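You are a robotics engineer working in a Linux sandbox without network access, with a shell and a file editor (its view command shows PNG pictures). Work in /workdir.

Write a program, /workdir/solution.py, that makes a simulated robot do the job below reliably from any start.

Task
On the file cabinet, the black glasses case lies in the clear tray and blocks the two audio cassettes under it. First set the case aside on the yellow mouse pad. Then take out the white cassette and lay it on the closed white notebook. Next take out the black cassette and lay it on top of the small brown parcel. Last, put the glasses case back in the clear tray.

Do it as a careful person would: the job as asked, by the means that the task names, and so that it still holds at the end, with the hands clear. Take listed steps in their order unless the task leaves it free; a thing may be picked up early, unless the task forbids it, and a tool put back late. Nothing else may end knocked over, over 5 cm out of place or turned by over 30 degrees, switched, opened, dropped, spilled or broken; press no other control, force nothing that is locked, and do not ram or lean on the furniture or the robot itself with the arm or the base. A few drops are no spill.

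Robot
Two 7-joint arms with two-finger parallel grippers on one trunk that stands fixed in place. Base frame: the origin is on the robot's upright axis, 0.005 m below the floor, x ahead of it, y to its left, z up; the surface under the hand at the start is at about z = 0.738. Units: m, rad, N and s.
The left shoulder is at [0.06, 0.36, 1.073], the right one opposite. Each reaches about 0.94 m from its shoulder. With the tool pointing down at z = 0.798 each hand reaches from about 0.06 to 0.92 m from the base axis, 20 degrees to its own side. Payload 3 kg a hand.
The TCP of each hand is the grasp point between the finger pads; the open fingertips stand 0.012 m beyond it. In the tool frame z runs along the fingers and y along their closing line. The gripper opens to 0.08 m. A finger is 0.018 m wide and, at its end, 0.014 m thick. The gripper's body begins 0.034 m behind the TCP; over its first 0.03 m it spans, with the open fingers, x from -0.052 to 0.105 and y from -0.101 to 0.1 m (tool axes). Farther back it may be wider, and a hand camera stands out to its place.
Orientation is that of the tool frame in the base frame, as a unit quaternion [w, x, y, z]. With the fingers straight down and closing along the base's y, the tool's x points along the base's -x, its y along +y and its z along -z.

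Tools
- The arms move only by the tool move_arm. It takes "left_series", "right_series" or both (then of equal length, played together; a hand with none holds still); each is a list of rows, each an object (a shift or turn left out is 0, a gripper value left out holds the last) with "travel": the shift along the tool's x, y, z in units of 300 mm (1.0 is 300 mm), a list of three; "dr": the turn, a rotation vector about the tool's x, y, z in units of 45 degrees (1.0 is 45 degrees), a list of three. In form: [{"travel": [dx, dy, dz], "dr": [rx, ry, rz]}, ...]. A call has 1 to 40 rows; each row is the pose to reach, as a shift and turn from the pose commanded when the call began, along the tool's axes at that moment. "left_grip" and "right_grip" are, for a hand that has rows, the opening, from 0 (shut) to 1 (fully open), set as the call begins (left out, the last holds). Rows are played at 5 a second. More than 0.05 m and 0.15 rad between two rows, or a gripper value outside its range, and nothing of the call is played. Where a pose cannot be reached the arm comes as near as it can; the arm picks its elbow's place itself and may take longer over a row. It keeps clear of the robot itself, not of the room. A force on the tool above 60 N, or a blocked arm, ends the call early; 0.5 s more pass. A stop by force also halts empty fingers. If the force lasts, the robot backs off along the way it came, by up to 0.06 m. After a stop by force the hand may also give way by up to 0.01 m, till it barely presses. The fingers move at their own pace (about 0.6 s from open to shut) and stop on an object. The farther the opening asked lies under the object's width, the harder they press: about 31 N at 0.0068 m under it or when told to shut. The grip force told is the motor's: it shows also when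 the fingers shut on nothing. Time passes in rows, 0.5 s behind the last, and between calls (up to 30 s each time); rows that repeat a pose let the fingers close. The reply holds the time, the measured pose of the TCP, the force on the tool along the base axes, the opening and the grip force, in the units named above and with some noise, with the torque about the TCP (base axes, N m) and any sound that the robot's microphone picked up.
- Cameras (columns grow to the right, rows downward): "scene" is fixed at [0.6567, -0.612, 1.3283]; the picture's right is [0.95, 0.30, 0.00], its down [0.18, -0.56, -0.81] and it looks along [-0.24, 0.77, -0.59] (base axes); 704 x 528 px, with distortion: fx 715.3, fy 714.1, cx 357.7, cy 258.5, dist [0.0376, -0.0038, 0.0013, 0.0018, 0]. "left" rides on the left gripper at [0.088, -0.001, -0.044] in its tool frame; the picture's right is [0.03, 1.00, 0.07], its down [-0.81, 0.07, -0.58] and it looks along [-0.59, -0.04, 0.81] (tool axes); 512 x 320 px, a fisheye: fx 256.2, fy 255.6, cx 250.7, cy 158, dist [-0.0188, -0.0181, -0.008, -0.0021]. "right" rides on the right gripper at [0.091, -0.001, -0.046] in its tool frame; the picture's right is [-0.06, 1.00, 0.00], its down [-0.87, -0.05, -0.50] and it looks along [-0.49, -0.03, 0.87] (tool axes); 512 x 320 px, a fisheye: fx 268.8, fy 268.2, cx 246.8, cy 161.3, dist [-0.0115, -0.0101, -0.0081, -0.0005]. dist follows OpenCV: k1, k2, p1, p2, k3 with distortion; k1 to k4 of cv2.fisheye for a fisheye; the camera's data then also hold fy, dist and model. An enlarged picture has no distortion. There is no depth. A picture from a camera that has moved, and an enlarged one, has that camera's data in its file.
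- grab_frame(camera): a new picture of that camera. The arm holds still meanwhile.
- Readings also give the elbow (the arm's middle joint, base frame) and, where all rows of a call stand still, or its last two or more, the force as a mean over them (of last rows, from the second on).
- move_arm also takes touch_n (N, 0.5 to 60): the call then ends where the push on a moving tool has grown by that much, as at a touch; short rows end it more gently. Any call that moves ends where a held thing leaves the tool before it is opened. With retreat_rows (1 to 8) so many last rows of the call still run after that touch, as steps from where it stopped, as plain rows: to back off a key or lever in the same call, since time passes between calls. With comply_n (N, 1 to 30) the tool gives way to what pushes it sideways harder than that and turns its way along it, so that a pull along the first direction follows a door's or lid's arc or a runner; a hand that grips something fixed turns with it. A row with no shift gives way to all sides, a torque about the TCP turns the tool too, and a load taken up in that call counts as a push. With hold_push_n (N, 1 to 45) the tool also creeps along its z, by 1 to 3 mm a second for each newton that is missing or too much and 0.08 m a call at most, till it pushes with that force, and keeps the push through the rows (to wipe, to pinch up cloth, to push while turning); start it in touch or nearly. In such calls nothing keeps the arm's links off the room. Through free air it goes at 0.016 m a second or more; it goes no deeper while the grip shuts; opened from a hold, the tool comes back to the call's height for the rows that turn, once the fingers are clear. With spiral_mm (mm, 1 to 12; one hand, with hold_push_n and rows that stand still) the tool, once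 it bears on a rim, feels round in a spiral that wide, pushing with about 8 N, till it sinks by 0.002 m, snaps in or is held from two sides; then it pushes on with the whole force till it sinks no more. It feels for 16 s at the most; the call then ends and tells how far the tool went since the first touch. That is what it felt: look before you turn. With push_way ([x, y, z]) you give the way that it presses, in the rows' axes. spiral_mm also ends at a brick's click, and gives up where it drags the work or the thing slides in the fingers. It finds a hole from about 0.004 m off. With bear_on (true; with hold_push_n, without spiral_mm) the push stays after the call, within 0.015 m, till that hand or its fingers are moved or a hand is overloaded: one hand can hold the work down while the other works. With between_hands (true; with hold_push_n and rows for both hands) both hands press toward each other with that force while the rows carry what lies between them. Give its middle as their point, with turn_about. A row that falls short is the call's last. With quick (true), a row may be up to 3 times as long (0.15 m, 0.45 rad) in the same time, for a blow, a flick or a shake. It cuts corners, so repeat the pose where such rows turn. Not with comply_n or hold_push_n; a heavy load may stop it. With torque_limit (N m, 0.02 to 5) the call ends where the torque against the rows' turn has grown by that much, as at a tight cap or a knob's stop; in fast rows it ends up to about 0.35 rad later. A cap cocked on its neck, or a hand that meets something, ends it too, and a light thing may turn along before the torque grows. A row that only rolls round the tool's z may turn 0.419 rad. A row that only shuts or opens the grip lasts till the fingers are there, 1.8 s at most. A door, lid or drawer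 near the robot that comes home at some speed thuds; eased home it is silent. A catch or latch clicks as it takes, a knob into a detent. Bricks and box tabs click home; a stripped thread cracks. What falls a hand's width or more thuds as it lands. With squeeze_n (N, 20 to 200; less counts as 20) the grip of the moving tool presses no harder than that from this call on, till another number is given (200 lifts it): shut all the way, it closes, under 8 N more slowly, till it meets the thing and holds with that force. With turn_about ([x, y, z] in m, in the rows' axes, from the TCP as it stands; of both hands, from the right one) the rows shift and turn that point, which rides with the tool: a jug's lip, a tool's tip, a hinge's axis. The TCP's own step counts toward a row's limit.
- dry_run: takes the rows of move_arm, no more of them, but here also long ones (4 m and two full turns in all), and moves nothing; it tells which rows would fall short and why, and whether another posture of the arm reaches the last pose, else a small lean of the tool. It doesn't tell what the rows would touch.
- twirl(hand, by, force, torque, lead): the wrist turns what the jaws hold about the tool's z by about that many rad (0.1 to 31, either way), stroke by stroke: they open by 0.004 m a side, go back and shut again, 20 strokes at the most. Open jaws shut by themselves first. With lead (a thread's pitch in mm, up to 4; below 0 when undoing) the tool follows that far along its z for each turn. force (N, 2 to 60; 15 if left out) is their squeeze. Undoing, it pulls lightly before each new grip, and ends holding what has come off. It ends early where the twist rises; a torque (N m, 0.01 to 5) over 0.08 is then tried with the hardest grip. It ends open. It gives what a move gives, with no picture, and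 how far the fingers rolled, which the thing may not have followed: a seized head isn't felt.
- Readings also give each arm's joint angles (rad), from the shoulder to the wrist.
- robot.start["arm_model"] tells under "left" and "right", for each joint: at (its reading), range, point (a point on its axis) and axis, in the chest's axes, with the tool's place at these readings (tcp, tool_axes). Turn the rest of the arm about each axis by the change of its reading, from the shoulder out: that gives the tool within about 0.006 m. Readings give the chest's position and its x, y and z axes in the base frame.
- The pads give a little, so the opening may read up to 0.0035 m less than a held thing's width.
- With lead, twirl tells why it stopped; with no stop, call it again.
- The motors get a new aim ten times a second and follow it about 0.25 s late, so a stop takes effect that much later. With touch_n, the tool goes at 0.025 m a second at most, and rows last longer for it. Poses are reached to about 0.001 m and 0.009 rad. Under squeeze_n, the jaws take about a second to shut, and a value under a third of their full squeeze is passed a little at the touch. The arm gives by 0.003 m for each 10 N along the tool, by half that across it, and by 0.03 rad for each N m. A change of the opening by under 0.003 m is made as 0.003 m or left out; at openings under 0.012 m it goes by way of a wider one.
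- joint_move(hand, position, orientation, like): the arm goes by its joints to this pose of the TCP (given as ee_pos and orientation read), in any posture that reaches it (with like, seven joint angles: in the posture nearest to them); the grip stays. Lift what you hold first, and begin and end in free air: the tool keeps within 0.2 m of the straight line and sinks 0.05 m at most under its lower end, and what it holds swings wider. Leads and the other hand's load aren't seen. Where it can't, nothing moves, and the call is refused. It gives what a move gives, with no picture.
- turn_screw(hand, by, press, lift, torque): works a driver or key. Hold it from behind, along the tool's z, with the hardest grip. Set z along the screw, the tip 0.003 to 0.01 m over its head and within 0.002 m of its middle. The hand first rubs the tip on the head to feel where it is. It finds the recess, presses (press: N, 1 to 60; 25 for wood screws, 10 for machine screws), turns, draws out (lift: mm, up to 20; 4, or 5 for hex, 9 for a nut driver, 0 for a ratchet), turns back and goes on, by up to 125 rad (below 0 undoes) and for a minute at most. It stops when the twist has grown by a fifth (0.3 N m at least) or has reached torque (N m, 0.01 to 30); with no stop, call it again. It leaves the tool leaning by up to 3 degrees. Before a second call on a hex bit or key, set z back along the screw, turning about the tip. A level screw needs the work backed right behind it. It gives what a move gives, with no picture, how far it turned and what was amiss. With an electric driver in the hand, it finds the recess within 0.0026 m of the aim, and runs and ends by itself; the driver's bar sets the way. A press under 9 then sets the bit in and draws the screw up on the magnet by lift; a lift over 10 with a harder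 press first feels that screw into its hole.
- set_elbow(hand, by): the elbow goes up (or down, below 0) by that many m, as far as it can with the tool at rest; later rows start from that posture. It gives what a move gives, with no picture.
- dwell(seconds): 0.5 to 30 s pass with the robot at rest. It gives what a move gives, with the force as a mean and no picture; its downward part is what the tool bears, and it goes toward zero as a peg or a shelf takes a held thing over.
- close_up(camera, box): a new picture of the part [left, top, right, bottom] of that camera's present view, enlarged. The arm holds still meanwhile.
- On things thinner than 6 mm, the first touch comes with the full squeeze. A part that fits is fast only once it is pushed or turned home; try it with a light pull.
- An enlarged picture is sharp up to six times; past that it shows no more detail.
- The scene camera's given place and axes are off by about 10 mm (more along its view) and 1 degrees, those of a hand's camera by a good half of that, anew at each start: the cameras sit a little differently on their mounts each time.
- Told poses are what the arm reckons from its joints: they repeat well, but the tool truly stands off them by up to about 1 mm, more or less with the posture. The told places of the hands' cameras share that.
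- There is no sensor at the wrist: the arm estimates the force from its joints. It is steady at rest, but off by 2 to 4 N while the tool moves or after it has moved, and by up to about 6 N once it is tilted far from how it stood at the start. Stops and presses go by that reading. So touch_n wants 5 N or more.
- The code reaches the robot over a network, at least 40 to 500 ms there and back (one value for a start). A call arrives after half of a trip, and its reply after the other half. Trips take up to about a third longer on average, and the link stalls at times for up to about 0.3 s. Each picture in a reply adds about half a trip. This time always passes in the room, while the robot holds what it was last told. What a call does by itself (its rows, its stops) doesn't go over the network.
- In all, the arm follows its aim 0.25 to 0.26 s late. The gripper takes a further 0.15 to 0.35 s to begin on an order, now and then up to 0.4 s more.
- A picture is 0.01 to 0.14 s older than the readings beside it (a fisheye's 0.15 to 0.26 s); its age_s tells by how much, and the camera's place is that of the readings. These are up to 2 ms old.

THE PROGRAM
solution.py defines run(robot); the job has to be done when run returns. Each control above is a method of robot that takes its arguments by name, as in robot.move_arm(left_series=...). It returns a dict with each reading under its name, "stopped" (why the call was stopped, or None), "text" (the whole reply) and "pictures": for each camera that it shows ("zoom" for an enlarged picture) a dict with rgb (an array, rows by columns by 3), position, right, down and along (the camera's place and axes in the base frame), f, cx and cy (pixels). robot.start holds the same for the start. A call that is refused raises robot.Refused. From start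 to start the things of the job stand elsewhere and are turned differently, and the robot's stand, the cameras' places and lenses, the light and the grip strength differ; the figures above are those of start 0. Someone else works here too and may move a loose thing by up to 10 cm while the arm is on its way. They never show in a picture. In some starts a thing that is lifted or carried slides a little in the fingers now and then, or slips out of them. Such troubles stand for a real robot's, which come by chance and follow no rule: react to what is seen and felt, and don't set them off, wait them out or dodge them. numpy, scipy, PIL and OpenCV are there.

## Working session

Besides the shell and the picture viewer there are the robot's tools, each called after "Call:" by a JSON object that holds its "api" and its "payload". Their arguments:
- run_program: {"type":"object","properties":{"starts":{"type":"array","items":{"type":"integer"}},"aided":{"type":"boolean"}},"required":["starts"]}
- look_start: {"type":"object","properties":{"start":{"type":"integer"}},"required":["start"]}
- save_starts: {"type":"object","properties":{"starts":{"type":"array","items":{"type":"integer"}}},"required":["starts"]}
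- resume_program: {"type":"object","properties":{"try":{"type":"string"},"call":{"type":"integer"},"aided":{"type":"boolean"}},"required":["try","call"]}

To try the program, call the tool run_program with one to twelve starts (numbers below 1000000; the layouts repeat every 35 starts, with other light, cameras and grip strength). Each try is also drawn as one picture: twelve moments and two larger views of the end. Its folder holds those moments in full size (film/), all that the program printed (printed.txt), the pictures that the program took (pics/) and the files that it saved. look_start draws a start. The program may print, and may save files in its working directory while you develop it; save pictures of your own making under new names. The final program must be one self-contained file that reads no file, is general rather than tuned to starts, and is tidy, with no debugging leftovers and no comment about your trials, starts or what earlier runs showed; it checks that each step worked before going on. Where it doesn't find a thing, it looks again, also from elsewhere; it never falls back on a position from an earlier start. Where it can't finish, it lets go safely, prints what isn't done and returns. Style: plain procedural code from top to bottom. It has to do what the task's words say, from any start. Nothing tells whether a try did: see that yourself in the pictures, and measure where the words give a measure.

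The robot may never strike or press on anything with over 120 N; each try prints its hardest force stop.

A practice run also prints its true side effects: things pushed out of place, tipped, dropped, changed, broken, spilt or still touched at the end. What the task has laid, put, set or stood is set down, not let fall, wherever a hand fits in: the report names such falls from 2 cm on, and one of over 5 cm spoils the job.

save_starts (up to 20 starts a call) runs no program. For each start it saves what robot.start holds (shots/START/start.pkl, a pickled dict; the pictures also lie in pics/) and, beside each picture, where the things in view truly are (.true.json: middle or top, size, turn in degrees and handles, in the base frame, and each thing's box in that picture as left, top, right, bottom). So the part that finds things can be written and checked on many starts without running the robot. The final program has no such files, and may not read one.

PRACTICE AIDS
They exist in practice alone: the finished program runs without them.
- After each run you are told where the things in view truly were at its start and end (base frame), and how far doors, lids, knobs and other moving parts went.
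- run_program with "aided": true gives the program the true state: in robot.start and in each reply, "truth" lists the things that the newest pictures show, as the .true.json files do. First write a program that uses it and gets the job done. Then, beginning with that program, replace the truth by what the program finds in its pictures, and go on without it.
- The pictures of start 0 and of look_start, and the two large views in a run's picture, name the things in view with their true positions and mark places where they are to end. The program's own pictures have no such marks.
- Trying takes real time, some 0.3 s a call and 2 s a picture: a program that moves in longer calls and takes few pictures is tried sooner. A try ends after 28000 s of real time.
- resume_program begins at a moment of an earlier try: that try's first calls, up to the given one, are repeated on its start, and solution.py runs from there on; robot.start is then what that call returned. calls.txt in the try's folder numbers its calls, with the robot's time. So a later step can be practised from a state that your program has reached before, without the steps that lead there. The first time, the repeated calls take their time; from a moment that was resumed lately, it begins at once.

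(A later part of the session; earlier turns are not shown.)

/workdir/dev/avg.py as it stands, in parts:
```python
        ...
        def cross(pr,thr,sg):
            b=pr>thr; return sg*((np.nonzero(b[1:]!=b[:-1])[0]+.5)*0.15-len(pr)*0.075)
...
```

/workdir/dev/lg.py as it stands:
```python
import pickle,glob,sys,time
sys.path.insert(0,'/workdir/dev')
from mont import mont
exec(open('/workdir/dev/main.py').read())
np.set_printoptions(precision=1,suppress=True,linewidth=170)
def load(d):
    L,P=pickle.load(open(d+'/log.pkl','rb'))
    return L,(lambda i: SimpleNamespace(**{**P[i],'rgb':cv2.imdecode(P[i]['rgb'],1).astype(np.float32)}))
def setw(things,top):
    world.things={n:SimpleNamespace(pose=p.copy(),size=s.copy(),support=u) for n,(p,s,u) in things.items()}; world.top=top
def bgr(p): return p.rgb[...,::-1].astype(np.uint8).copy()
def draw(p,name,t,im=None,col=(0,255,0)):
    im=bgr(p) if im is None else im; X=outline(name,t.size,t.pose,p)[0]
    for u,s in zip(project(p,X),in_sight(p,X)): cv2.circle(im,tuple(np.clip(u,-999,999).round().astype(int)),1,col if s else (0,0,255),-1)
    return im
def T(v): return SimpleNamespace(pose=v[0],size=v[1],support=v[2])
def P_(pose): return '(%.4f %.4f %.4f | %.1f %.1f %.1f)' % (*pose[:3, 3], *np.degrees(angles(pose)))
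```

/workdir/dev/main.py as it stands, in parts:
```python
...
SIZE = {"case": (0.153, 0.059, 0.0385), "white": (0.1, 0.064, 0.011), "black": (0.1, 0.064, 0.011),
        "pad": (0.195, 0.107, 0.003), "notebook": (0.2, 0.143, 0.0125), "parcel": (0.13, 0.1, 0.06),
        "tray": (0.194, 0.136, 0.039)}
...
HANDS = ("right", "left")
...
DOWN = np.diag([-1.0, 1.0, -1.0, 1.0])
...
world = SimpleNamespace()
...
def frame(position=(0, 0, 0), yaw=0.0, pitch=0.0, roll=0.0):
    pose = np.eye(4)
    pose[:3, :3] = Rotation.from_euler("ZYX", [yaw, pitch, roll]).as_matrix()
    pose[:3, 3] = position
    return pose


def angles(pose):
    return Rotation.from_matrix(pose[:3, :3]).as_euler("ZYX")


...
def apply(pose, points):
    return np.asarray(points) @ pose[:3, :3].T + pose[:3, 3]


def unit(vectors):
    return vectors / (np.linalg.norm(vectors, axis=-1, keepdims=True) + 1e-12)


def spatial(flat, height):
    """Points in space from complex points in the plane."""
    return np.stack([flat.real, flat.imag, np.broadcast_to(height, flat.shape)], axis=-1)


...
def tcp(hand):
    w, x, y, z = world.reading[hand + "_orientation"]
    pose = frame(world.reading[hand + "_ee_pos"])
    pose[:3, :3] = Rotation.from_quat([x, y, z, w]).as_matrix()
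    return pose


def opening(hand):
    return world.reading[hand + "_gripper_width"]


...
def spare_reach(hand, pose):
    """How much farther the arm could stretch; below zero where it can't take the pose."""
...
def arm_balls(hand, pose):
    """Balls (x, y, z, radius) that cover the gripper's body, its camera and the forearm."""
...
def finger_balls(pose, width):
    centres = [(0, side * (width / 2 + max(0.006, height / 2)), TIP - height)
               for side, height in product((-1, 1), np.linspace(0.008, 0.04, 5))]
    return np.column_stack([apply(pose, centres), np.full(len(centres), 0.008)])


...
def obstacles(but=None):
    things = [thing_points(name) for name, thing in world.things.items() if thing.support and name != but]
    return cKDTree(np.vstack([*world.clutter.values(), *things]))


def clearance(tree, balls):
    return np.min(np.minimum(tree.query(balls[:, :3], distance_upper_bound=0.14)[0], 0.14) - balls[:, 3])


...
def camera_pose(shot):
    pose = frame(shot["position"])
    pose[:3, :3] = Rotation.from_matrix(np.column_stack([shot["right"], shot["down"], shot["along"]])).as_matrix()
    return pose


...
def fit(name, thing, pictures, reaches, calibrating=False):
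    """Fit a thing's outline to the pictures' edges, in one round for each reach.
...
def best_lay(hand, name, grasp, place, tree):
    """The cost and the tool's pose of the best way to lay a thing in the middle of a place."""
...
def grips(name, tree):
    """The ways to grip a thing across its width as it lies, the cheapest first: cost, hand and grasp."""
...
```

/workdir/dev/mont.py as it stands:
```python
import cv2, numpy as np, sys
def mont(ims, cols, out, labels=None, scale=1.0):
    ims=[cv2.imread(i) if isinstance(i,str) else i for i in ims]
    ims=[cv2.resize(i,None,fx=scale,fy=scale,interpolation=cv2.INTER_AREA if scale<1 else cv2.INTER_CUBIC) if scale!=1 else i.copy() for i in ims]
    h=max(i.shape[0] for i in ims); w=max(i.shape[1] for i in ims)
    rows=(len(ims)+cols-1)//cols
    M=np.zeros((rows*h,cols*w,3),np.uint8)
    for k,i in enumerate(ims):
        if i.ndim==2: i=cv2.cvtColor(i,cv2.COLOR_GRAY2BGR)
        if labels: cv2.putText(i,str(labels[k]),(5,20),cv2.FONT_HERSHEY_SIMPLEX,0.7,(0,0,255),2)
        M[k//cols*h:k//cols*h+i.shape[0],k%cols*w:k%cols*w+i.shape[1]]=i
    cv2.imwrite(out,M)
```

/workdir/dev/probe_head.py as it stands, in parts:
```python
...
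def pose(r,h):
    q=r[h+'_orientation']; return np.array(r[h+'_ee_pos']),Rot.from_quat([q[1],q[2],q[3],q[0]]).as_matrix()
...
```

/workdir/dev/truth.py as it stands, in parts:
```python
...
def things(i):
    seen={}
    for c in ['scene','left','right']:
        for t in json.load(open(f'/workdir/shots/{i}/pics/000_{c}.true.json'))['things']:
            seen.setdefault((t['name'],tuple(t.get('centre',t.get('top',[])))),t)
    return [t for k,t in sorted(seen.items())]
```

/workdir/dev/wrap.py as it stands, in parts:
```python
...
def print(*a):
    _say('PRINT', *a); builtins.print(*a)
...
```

```bash
cd /workdir && cut -c1-190 runs/009_start1/trace.txt; tail -12 runs/009_start6/trace.txt | cut -c1-170
```

```text
  29.6   see#2 pad 0.99 (0.5042 0.0599 0.7395 | -39.6 0.0 0.0) L 0.189  ERR [ 15 -15  10] yaw 0 tilt 0
  58.3 calib 8 0.992 (-0.0031 0.0011 -0.0078 | 0.7 0.9 0.1) ERR [ 0 -1  0] yaw -0 tilt 0
  62.4   see#3 pad 1.00 (0.4942 0.0765 0.7290 | -40.4 0.0 0.0) L 0.203  ERR [-3 -8  0] yaw -0 tilt 0
  86.5 calib 8 0.992 (-0.0018 0.0019 0.0150 | 0.4 0.6 0.3) ERR [0 0 0] yaw -0 tilt 0
  91.0   see#4 case 0.93 (0.7469 0.1086 0.7775 | -130.8 -1.1 0.0) L 0.156  ERR [ 1 -1  0] yaw -1 tilt 0
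  91.0   see#5 tray 0.81 (0.7473 0.1090 0.7509 | 49.9 0.0 0.0) L 0.200  ERR [ 0  1 -1] yaw -0 tilt 0
  91.0   see#6 notebook 0.96 (0.5468 0.2488 0.7336 | -36.8 0.0 0.0) L 0.206  ERR [ 0 -4  0] yaw 0 tilt 0
  91.0   see#7 parcel 0.99 (0.6592 0.3899 0.7574 | -25.3 0.0 0.0) L 0.129  ERR [ 0  0 -1] yaw -0 tilt 0
 114.9   see#10 case 0.96 (0.7469 0.1090 0.7776 | -130.6 -1.0 0.0) L 0.156  ERR [ 1 -1  1] yaw -1 tilt 0
 114.9   see#11 pad 0.99 (0.5014 0.0809 0.7289 | -40.1 0.0 0.0) L 0.198  ERR [0 0 0] yaw -0 tilt 0
 114.9 PLAN#12 case pad left call 74 (0.0000 -0.0050 0.0020 | 180.0 0.0 0.0) cost 0.13 0.00 room 0.042 0.046 finger 0.0056 0.0s
 125.0   see#13 case 0.92 (0.7485 0.1113 0.7760 | -130.5 -2.6 0.0) L 0.161  ERR [-2 -1 -1] yaw -0 tilt 0
 132.6   feel [ 0.3  0.2 -0.3]  [2.4, -0.9, 0.4]
 134.6   grip 0.0698 of 0.0620 force 34.9 call 81
 134.6   carry height 0.068
 139.3   see#14 pad 1.00 (0.5020 0.0811 0.7289 | -40.2 0.0 0.0) L 0.198  ERR [0 0 0] yaw -0 tilt 0
 139.3   aim#15 0.72 (0.0020 0.0023 0.0020 | -6.2 5.8 -7.6) w 0.0695 ERR [-1  2  4] yaw -6 tilt 4
 145.8   feel [ 0.3 -0.9 16.7] stopped in row 13 (left hand): the force [1.1, -0.2, 0.8]
 150.7   see#16 case 0.89 (0.4995 0.0788 0.7509 | 146.5 -0.9 0.0) L 0.156  ERR [0 0 1] yaw 0 tilt 0
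 150.7   see#17 pad 0.99 (0.5013 0.0811 0.7289 | -40.2 0.0 0.0) L 0.199  ERR [-1  0  0] yaw -0 tilt 0
 177.5   see#20 white 1.00 (0.7470 0.1091 0.7522 | -130.2 -0.1 -0.1) L 0.100  ERR [ 1 -1  0] yaw -0 tilt 0
 177.5   see#21 notebook 0.98 (0.5468 0.2491 0.7336 | -36.8 0.0 0.0) L 0.205  ERR [ 0 -4  0] yaw 0 tilt 0
 177.5 PLAN#22 white notebook left call 117 (0.0000 0.0000 0.0095 | 180.0 0.0 0.0) cost 0.13 0.02 room 0.024 0.028 finger 0.0100 0.1s
 187.8   see#23 white 1.00 (0.7472 0.1091 0.7521 | -130.2 -0.2 0.1) L 0.100  ERR [ 0 -1  0] yaw -0 tilt 0
 192.2   feel [-0.   0.2  0. ]  [0.7, -0.3, -0.4]
 194.2   feel [0.3 0.1 0.3]  [0.6, -0.1, 0.0]
 196.1   grip 0.0630 of 0.0640 force 34.8 call 126
 196.1   carry height 0.069
 196.1   STOP call 127 stopped in row 15 (left hand): the held thing left the tool; the commanded pose is now the measured one ['stopped in row 15 (left hand): the held thing left the tool; 
 200.2 PRINT Trying the white cassette again: stopped in row 15 (left hand): the held thing left the tool; the commanded pose is now the measured one
 205.2   see#24 white 0.99 (0.5849 0.2219 0.7456 | 159.4 0.0 0.2) L 0.100 MOVED 0.061 ERR [0 0 0] yaw 0 tilt 0
 205.2   see#25 notebook 0.97 (0.5467 0.2493 0.7336 | -36.8 0.0 0.0) L 0.205  ERR [ 0 -4  0] yaw 0 tilt 0
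 205.2 PLAN#26 white notebook left call 135 (0.0000 0.0000 0.0095 | 180.0 0.0 0.0) cost 0.00 0.02 room 0.034 0.028 finger 0.0035 0.2s
 209.8   see#27 white 1.00 (0.5849 0.2219 0.7460 | 159.4 -0.0 0.2) L 0.100  ERR [0 0 0] yaw 0 tilt 0
 214.0   feel [0.1 0.1 0.1]  [0.8, -1.8, 0.9]
 216.2   feel [ 0. -1. -0.]  [0.7, -1.1, 0.5]
 218.1   grip 0.0630 of 0.0640 force 35.1 call 144
 220.4   see#28 notebook 0.98 (0.5472 0.2486 0.7336 | -37.0 0.0 0.0) L 0.205  ERR [ 1 -4  0] yaw -0 tilt 0
 220.4   aim#29 0.99 (0.0001 0.0011 0.0005 | 0.0 -0.1 -0.0) w 0.0630 ERR [0 0 0] yaw 0 tilt 0
 227.0   feel [-0.  -0.4 12.9] stopped in row 14 (left hand): the force [-1.3, 1.1, 5.8]
 231.6   see#30 white 0.99 (0.5473 0.2483 0.7460 | 142.8 0.1 0.3) L 0.100  ERR [1 0 0] yaw -0 tilt 0
 231.6   see#31 notebook 0.97 (0.5468 0.2492 0.7336 | -36.9 0.0 0.0) L 0.205  ERR [ 0 -4  0] yaw 0 tilt 0
 258.1   see#34 black 0.99 (0.7474 0.1091 0.7410 | -130.3 -0.3 0.0) L 0.100  ERR [ 0 -1  0] yaw -0 tilt 0
 258.1   see#35 parcel 0.99 (0.6593 0.3902 0.7574 | -25.3 0.0 0.0) L 0.129  ERR [ 0  0 -1] yaw -0 tilt 0
 258.1 PLAN#36 black parcel left call 180 (0.0000 0.0000 0.0095 | 180.0 0.0 0.0) cost 0.19 0.02 room 0.013 0.048 finger 0.0049 0.1s
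 268.0   see#37 black 0.99 (0.7476 0.1093 0.7405 | -130.2 -0.1 0.3) L 0.100  ERR [ 0 -1 -1] yaw -0 tilt 0
 272.2   feel [ 0.2 -0.1 -0.2]  [0.6, -0.8, 1.5]
 274.8   feel [ 0.  -0.6 -0.4]  [0.8, -0.6, 1.6]
 276.8   grip 0.0630 of 0.0640 force 34.9 call 189
 276.8   carry height 0.090
 281.9   see#38 parcel 0.98 (0.6590 0.3902 0.7574 | -25.7 0.0 0.0) L 0.129  ERR [ 0  0 -1] yaw -1 tilt 0
 281.9   aim#39 0.96 (-0.0005 0.0001 0.0009 | -0.0 -0.0 0.0) w 0.0630 ERR [0 0 0] yaw 0 tilt 0
 288.7   feel [ 0.4  0.5 11.3] stopped in row 15 (left hand): the force [1.6, 0.2, 1.7]
 293.6   see#40 black 0.99 (0.6592 0.3905 0.7926 | 154.4 0.0 0.0) L 0.100  ERR [0 0 0] yaw 0 tilt 0
 293.6   see#41 parcel 0.99 (0.6599 0.3900 0.7574 | -25.4 0.0 0.0) L 0.129  ERR [ 0  0 -1] yaw -0 tilt 0
 320.4   see#44 case 0.94 (0.5000 0.0785 0.7503 | 146.6 -0.7 0.0) L 0.156  ERR [0 0 0] yaw 1 tilt 0
 320.4   see#45 tray 0.78 (0.7472 0.1089 0.7509 | 49.7 0.0 0.0) L 0.199  ERR [-1  1 -1] yaw -0 tilt 0
 320.4 PLAN#46 case tray left call 225 (0.0000 -0.0050 0.0020 | 180.0 0.0 0.0) cost 0.00 0.13 room 0.046 0.019 finger 0.0098 0.1s
 330.5   see#47 case 0.88 (0.4999 0.0789 0.7506 | 146.4 -0.7 0.0) L 0.156  ERR [0 0 1] yaw 0 tilt 0
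 337.7   feel [ 0.1 -0.5  0.3]  [1.6, -0.8, -0.8]
 339.6   grip 0.0691 of 0.0602 force 35.0 call 232
 339.6   carry height 0.064
 344.2   see#48 tray 0.88 (0.7432 0.1043 0.7509 | 49.6 0.0 0.0) L 0.198  ERR [-7  1 -1] yaw -0 tilt 0
 344.2   aim#49 0.79 (0.0023 -0.0004 0.0010 | -0.0 1.4 -3.6) w 0.0691 ERR [2 0 1] yaw 1 tilt 4
 353.2   feel [ 1.3 -0.6 13.6] stopped in row 26 (left hand): the force [1.2, -0.2, -1.1]
 358.1   see#50 case 0.91 (0.7510 0.1019 0.7546 | -131.2 -2.1 0.0) L 0.160  ERR [-1  0  0] yaw -0 tilt 0
 358.1   see#51 tray 0.80 (0.7479 0.1091 0.7509 | 49.9 0.0 0.0) L 0.200  ERR [ 0  0 -1] yaw -0 tilt 0
 363.9   see#52 white 1.00 (0.5476 0.2482 0.7455 | 142.8 0.1 0.2) L 0.100  ERR [0 0 0] yaw -0 tilt 0
 363.9   see#53 notebook 0.97 (0.5470 0.2489 0.7336 | -36.8 0.0 0.0) L 0.206  ERR [ 0 -4  0] yaw 0 tilt 0
 363.9   see#54 black 0.99 (0.6596 0.3908 0.7924 | 154.5 -0.2 -0.4) L 0.100  ERR [-1  0 -1] yaw 1 tilt 0
 363.9   see#55 parcel 0.99 (0.6604 0.3900 0.7574 | -25.3 0.0 0.0) L 0.129  ERR [ 0  0 -1] yaw -0 tilt 0
 363.9   see#56 case 0.97 (0.7497 0.1002 0.7558 | -131.2 -0.9 -0.0) L 0.156  ERR [1 0 1] yaw -0 tilt 0
 363.9   see#57 tray 0.80 (0.7472 0.1089 0.7509 | 49.6 0.0 0.0) L 0.199  ERR [-1  0 -1] yaw -0 tilt 0
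 363.9 PRINT Done: the cassettes lie on the notebook and the parcel, and the glasses case is back in the tray.
 369.2 cpu 47.861692418
  67.7   see#3 pad 1.00 (0.5232 -0.0829 0.7391 | 72.0 0.0 0.0) L 0.194  ERR [-8 -2  0] yaw -0 tilt 0
  94.9 calib 8 0.988 (0.0024 0.0003 -0.0069 | 0.0 0.3 0.4) ERR [ 1  1 -1] yaw 0 tilt 0
 100.0   see#4 case 0.90 (0.8623 -0.0568 0.7832 | -131.7 2.2 0.0) L 0.153  ERR [ 1  2 -4] yaw 1 tilt 0
 100.0   see#5 tray 0.75 (0.8589 -0.0545 0.7602 | 44.9 0.0 0.0) L 0.195  ERR [ 0  3 -1] yaw -2 tilt 0
 100.0   see#6 notebook 0.90 (0.6578 0.1371 0.7429 | 48.2 0.0 0.0) L 0.203  ERR [-1  3 -1] yaw 0 tilt 0
 100.0   see#7 parcel 0.89 (0.8914 0.2013 0.7667 | 36.8 0.0 0.0) L 0.128  ERR [-2  0 -1] yaw -0 tilt 0
 128.1   see#10 case 0.89 (0.8625 -0.0564 0.7837 | -132.0 1.9 0.0) L 0.154  ERR [ 0  2 -3] yaw 1 tilt 0
 128.1   see#11 pad 0.93 (0.5247 -0.0734 0.7382 | 71.9 0.0 0.0) L 0.195  ERR [ 2  0 -1] yaw -0 tilt 0
 128.1 PLAN#12 NONE case call 74
 128.1 PRINT Stopped: the glasses case could not be brought to the mouse pad.
 128.1 PRINT Not done: glasses case to the mouse pad; white cassette to the notebook; black cassette to the parcel; glasses case to the tray
 136.8 cpu 20.293864504
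```

```bash
cd /workdir/dev && cat > dp.py <<'EOF'
from lg import *
L,pic=load('/workdir/runs/'+sys.argv[1]); e=L[int(sys.argv[2])]; setw(e['things'],e['top']); world.clutter=e['clutter']; world.reading=e['reading']; world.failed_grips=[]; world.held=None
name,place=e['name'],e['place']; tree=obstacles(but=name)
for n,t in world.things.items(): print(n,P_(t.pose),round(t.support,2))
G=grips(name,tree); print(len(G))
for c,h,g in G[:8]:
    p=world.things[name].pose@g; c2,q=best_lay(h,name,g,place,tree)
    print(h,P_(g@DOWN),'%.2f %.2f spare %.3f %.3f room %.3f %.3f'%(c,c2,spare_reach(h,p),spare_reach(h,q),clearance(tree,arm_balls(h,p)),clearance(tree,arm_balls(h,q))))
X=np.vstack(list(world.clutter.values())); loc=apply(np.linalg.inv(world.things[name].pose),X); near=loc[np.linalg.norm(loc,axis=1)<0.12]; print(len(near),near[::max(1,len(near)//8)]*1000)
EOF
python dp.py 009_start6 12
cat > vl.py <<'EOF'
from lg import *
ims=[];lab=[]
for a in sys.argv[1:]:
    d,ks=a.split(':'); L,pic=load('/workdir/runs/'+d)
    for k in ks.split(','):
        e=L[int(k)]
        for i in e['pics']: ims.append(draw(pic(i),e['name'],T(e['after'][e['name']]))); lab.append(d[4:]+'#'+k)
mont(ims,4 if len(ims)<=12 else 6,'/workdir/tmp/a.png',lab,0.8 if len(ims)<=12 else 0.6)
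EOF
python vl.py 009_start1:13,15,48,49
```

```text
pad (0.5247 -0.0734 0.7382 | 71.9 0.0 0.0) 0.93
case (0.8625 -0.0564 0.7837 | -132.0 1.9 0.0) 0.89
tray (0.8589 -0.0545 0.7602 | 44.9 0.0 0.0) 0.75
notebook (0.6578 0.1371 0.7429 | 48.2 0.0 0.0) 0.9
parcel (0.8914 0.2013 0.7667 | 36.8 0.0 0.0) 0.89
white (0.8589 -0.0545 0.7611 | 0.0 0.0 0.0) 0
black (0.8589 -0.0545 0.7501 | 0.0 0.0 0.0) 0
0
104 [[ 80.2  81.5 -21. ]
 [ 65.7  82.3 -11.5]
 [ 51.3  83.   -2. ]
 [-33.1  87.5 -14.8]
 [-40.1  95.   -5.1]
 [-47.1 102.4   4.7]
 [-93.9  19.9   3.1]
 [-92.8  48.2  13.2]]
```

View /workdir/tmp/a.png

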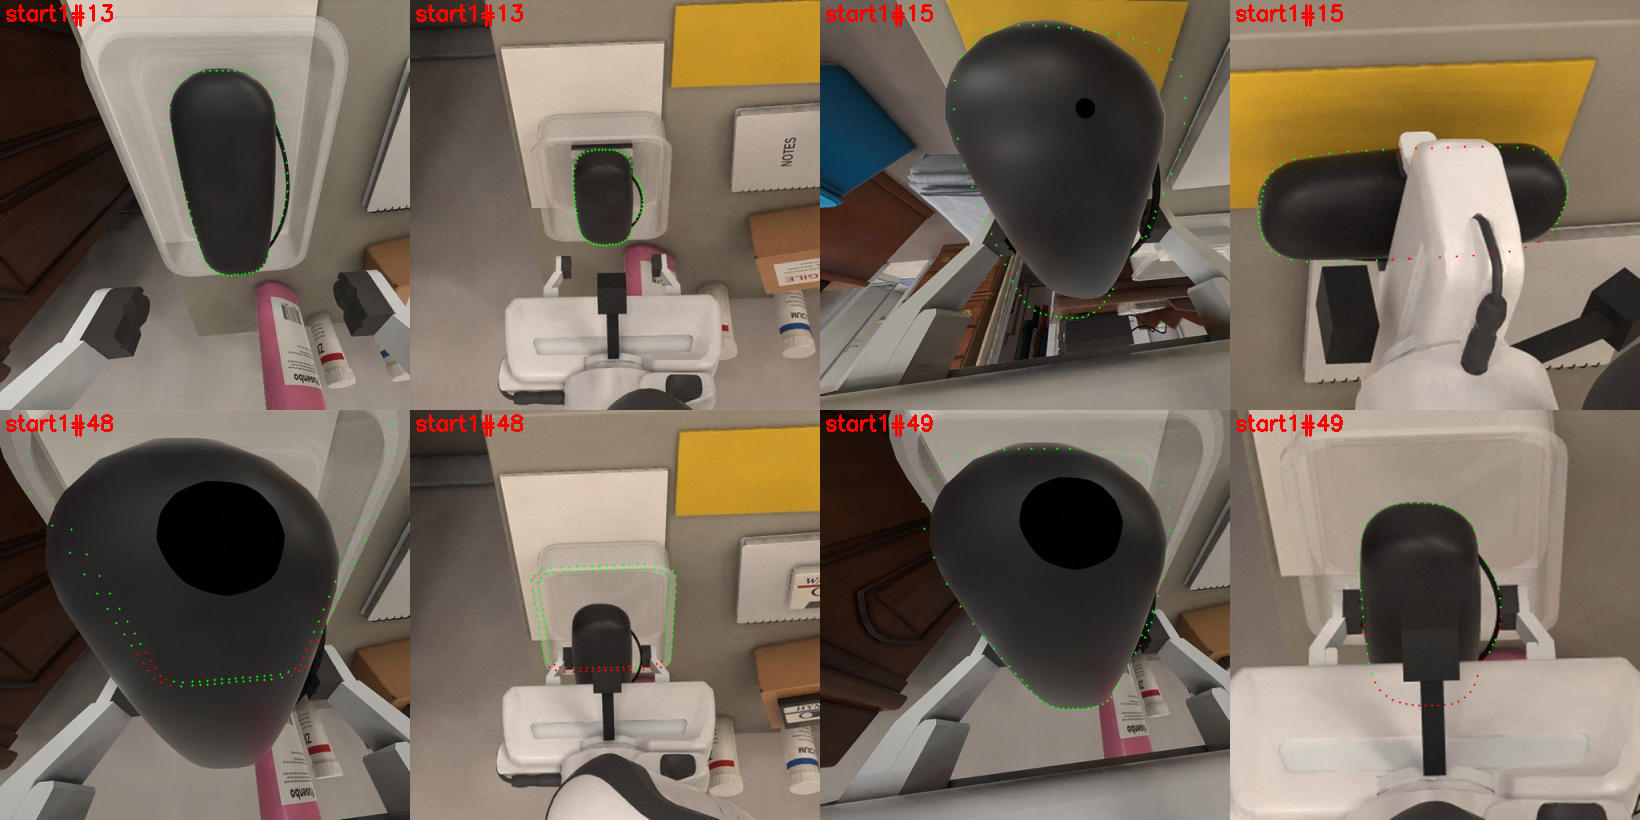

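```bash
cd /workdir/dev && cat > shape.py <<'EOF'
from lg import *
C=pickle.load(open('/workdir/tmp/corr.pkl','rb')); DIRS=sorted(glob.glob('/workdir/runs/00[56]_*'))
def opic(e,corr):
    p=e['pic']; Tm=camera_pose(p); world.reading=e['reading']
    B=np.vstack([arm_balls(h,tcp(h)) for h in HANDS]+[finger_balls(tcp(h),opening(h))+[0,0,0,.005] for h in HANDS]); B=B[np.linalg.norm(B[:,:3]-Tm[:3,3],axis=1)>B[:,3]+0.03]
    return SimpleNamespace(rgb=p['rgb'].astype(np.float32),pose=Tm@corr,focal=p['f'],centre=np.array([p['cx'],p['cy']]),balls=B)
PAR=dict(a=4.5,b=2.9,W=.385,H=.2516,S=.009,bow=3.8)
def case_silhouette(size, eye):
    half = size[0]*np.array([1,PAR['W'],PAR['H']]) / 2; a,b=PAR['a'],PAR['b']
    toward = unit(eye / half); first = unit(np.cross(toward, [0.01, 1, 0.02]))
    around = np.linspace(0, 2 * np.pi, 64, endpoint=False)[:, None]
    outward = np.cos(around) * first + np.sin(around) * np.cross(toward, first)
    angle, step = np.full_like(around, 1.3), 0.65
    for _ in range(10):
        ray = np.cos(angle) * toward + np.sin(angle) * outward; r=np.abs(ray)
        if PAR.get('form',0)==0:
            g=np.linalg.norm(r[:,1:],b,axis=1,keepdims=True); F=(r[:,:1]**a+g**a)**(1/a); N=np.hstack([r[:,:1]**(a-1),g**(a-b)*r[:,1:]**(b-1)])
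        else:
            g=np.linalg.norm(r[:,:2],a,axis=1,keepdims=True); F=(r[:,2:]**b+g**b)**(1/b); N=np.hstack([g**(b-a)*r[:,:2]**(a-1),r[:,2:]**(b-1)])
        points = half*ray/F; normals=np.sign(ray)*N/half
        angle, step = angle + step * np.sign(((eye - points) * normals).sum(1, keepdims=True)), step / 2
    along = points[:, 0]
    strap = spatial(along - 1j * (half[1] + PAR['S'] - PAR['bow'] * along**2), 0) + 0.001 * unit(normals)
    outside = (((strap - points) * normals).sum(1) > 0) & (np.abs(along) < 0.055)
    points[outside] = strap[outside]
    return points, unit(np.cross(eye - points, normals))
import lg; lg.case_silhouette=case_silhouette
D=[]
for d in DIRS:
    L=pickle.load(open(d+'/log.pkl','rb'))
    i=[i for i,e in enumerate(L) if e['tag']=='pre:case'][0]; Tt,size=L[i]['things']['case']
    if not d.endswith('t1'): D.append([[opic(x,C[d,x['hand']]) for x in L[i:i+2]],SimpleNamespace(pose=Tt@frame(roll=-.13),size=np.array(SIZE['case'])*size[0]/.153),size[0],Tt])
def score(keep=False):
    s=[]
    for e in D:
        t=fit('case',e[1],e[0],[.003,.002,.002])[0]; s.append(t.support)
        if keep: e[1]=t
    return np.mean(s)
if __name__=='__main__':
  for form in (0,1):
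    PAR['form']=form; best=score(True); print(form,best)
    for sc in (2,1,1,.5,.5):
        for k,st in dict(a=.3,b=.2,W=.005,H=.005,S=.0004,bow=.2).items():
            for sg in (1,-1):
                while True:
                    PAR[k]+=sg*st*sc; s=score()
                    if s>best+1e-4: best=s
                    else: PAR[k]-=sg*st*sc; break
        best=score(True)
    print(round(best,3),{k:round(v,4) for k,v in PAR.items()},np.array([(e[1].size[0]-e[2])*1000 for e in D]),np.array([np.degrees(angles(e[1].pose)[2]) for e in D]))
EOF
python shape.py
```

```text
0 0.9164184257303333
0.952 {'a': 3.75, 'b': 3.1, 'W': 0.385, 'H': 0.2466, 'S': 0.0098, 'bow': 4.2, 'form': 0} [-1.  -1.6 -2.  -2.5 -2.  -1.7 -1.  -2.1 -2.6  0.7 -1.3 -0.6] [ -6.4  -7.8  -7.1  -7.   -6.9  -8.2  -8.1  -6.8  -7.7 -11.3  -8.   -9.1]
1 0.934463607552388
0.951 {'a': 3.45, 'b': 4.4, 'W': 0.38, 'H': 0.2266, 'S': 0.0098, 'bow': 4.2, 'form': 1} [-1.1 -1.6 -2.  -2.7 -2.  -1.7 -1.2 -2.2 -2.7  0.4 -1.2 -0.8] [ -7.7  -8.6  -7.7  -8.2  -7.5  -8.2  -8.8  -7.4  -8.1 -12.   -8.9  -9.8]
```

```bash
cd /workdir/dev && cat > shape2.py <<'EOF'
from shape import *
import shape
PAR.update({'a': 3.75, 'b': 3.1, 'W': 0.385, 'H': 0.2466, 'S': 0.0098, 'bow': 4.2, 'form': 0})
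score(True); n0=len(D)
for d in DIRS:
    L=pickle.load(open(d+'/log.pkl','rb'))
    for i in [i for i,e in enumerate(L) if e['tag']=='carried:case'][:2]:
        e=L[i]; Tt,size=e['things']['case']; P=[opic(x,C[d,x['hand']]) for x in (L[i],L[i-1])]
        F=[fit('case',SimpleNamespace(pose=Tt@frame(pitch=p,roll=r),size=np.array(SIZE['case'])*(size[0]-.002)/.153),P,[.006,.004,.003,.002,.002])[0] for p in (-.1,0,.1) for r in (-.4,-.13,.13,.4)]
        t=max(F,key=lambda f:f.support)
        if t.support>0.8: D.append([P,t,size[0],Tt])
print(len(D),[round(e[1].support,2) for e in D[n0:]])
for a,b,H,form in ((3.75,3.1,.2466,0),(3.4,3.4,.24,0),(3.5,3.5,.24,0),(4,2.9,.247,0),(3.6,2.8,.25,0),(3.6,2.8,.25,1),(3.45,4.4,.2266,1)):
    PAR.update(a=a,b=b,H=H,form=form); score(True); print(a,b,form,round(score(True),3),np.mean([e[1].support for e in D[n0:]]).round(3))
PAR.update(a=3.75,b=3.1,H=.2466,form=0); best=score(True)
for sc in (1,1,.5,.5):
    for k,st in dict(a=.2,b=.2,W=.004,H=.004,S=.0004,bow=.2).items():
        for sg in (1,-1):
            while True:
                PAR[k]+=sg*st*sc; s=score()
                if s>best+1e-4: best=s
                else: PAR[k]-=sg*st*sc; break
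    best=score(True)
print(round(best,3),{k:round(v,4) for k,v in PAR.items()},np.array([(e[1].size[0]-e[2])*1000 for e in D]))
mont([draw(e[0][0],'case',e[1]) for e in D[n0:n0+8]],4,'/workdir/tmp/a.png',None,0.8)
EOF
python shape2.py
```

```text
23 [np.float64(0.84), np.float64(0.85), np.float64(0.84), np.float64(0.92), np.float64(0.85), np.float64(0.82), np.float64(0.89), np.float64(0.84), np.float64(0.86), np.float64(0.84), np.float64(0.82)]
3.75 3.1 0 0.901 0.845
3.4 3.4 0 0.888 0.829
3.5 3.5 0 0.889 0.829
4 2.9 0 0.895 0.839
3.6 2.8 0 0.901 0.85
3.6 2.8 1 0.868 0.804
3.45 4.4 1 0.886 0.817
0.899 {'a': 3.75, 'b': 2.7, 'W': 0.387, 'H': 0.2546, 'S': 0.0098, 'bow': 4.5, 'form': 0} [-0.8 -1.3 -1.6 -2.3 -1.7 -1.3 -0.7 -1.9 -2.2  1.4 -1.  -0.3 -2.2 -5.8 -2.7 -2.8 -3.4 -3.6 -3.6 -3.  -0.7 -1.2 -3.3]
```

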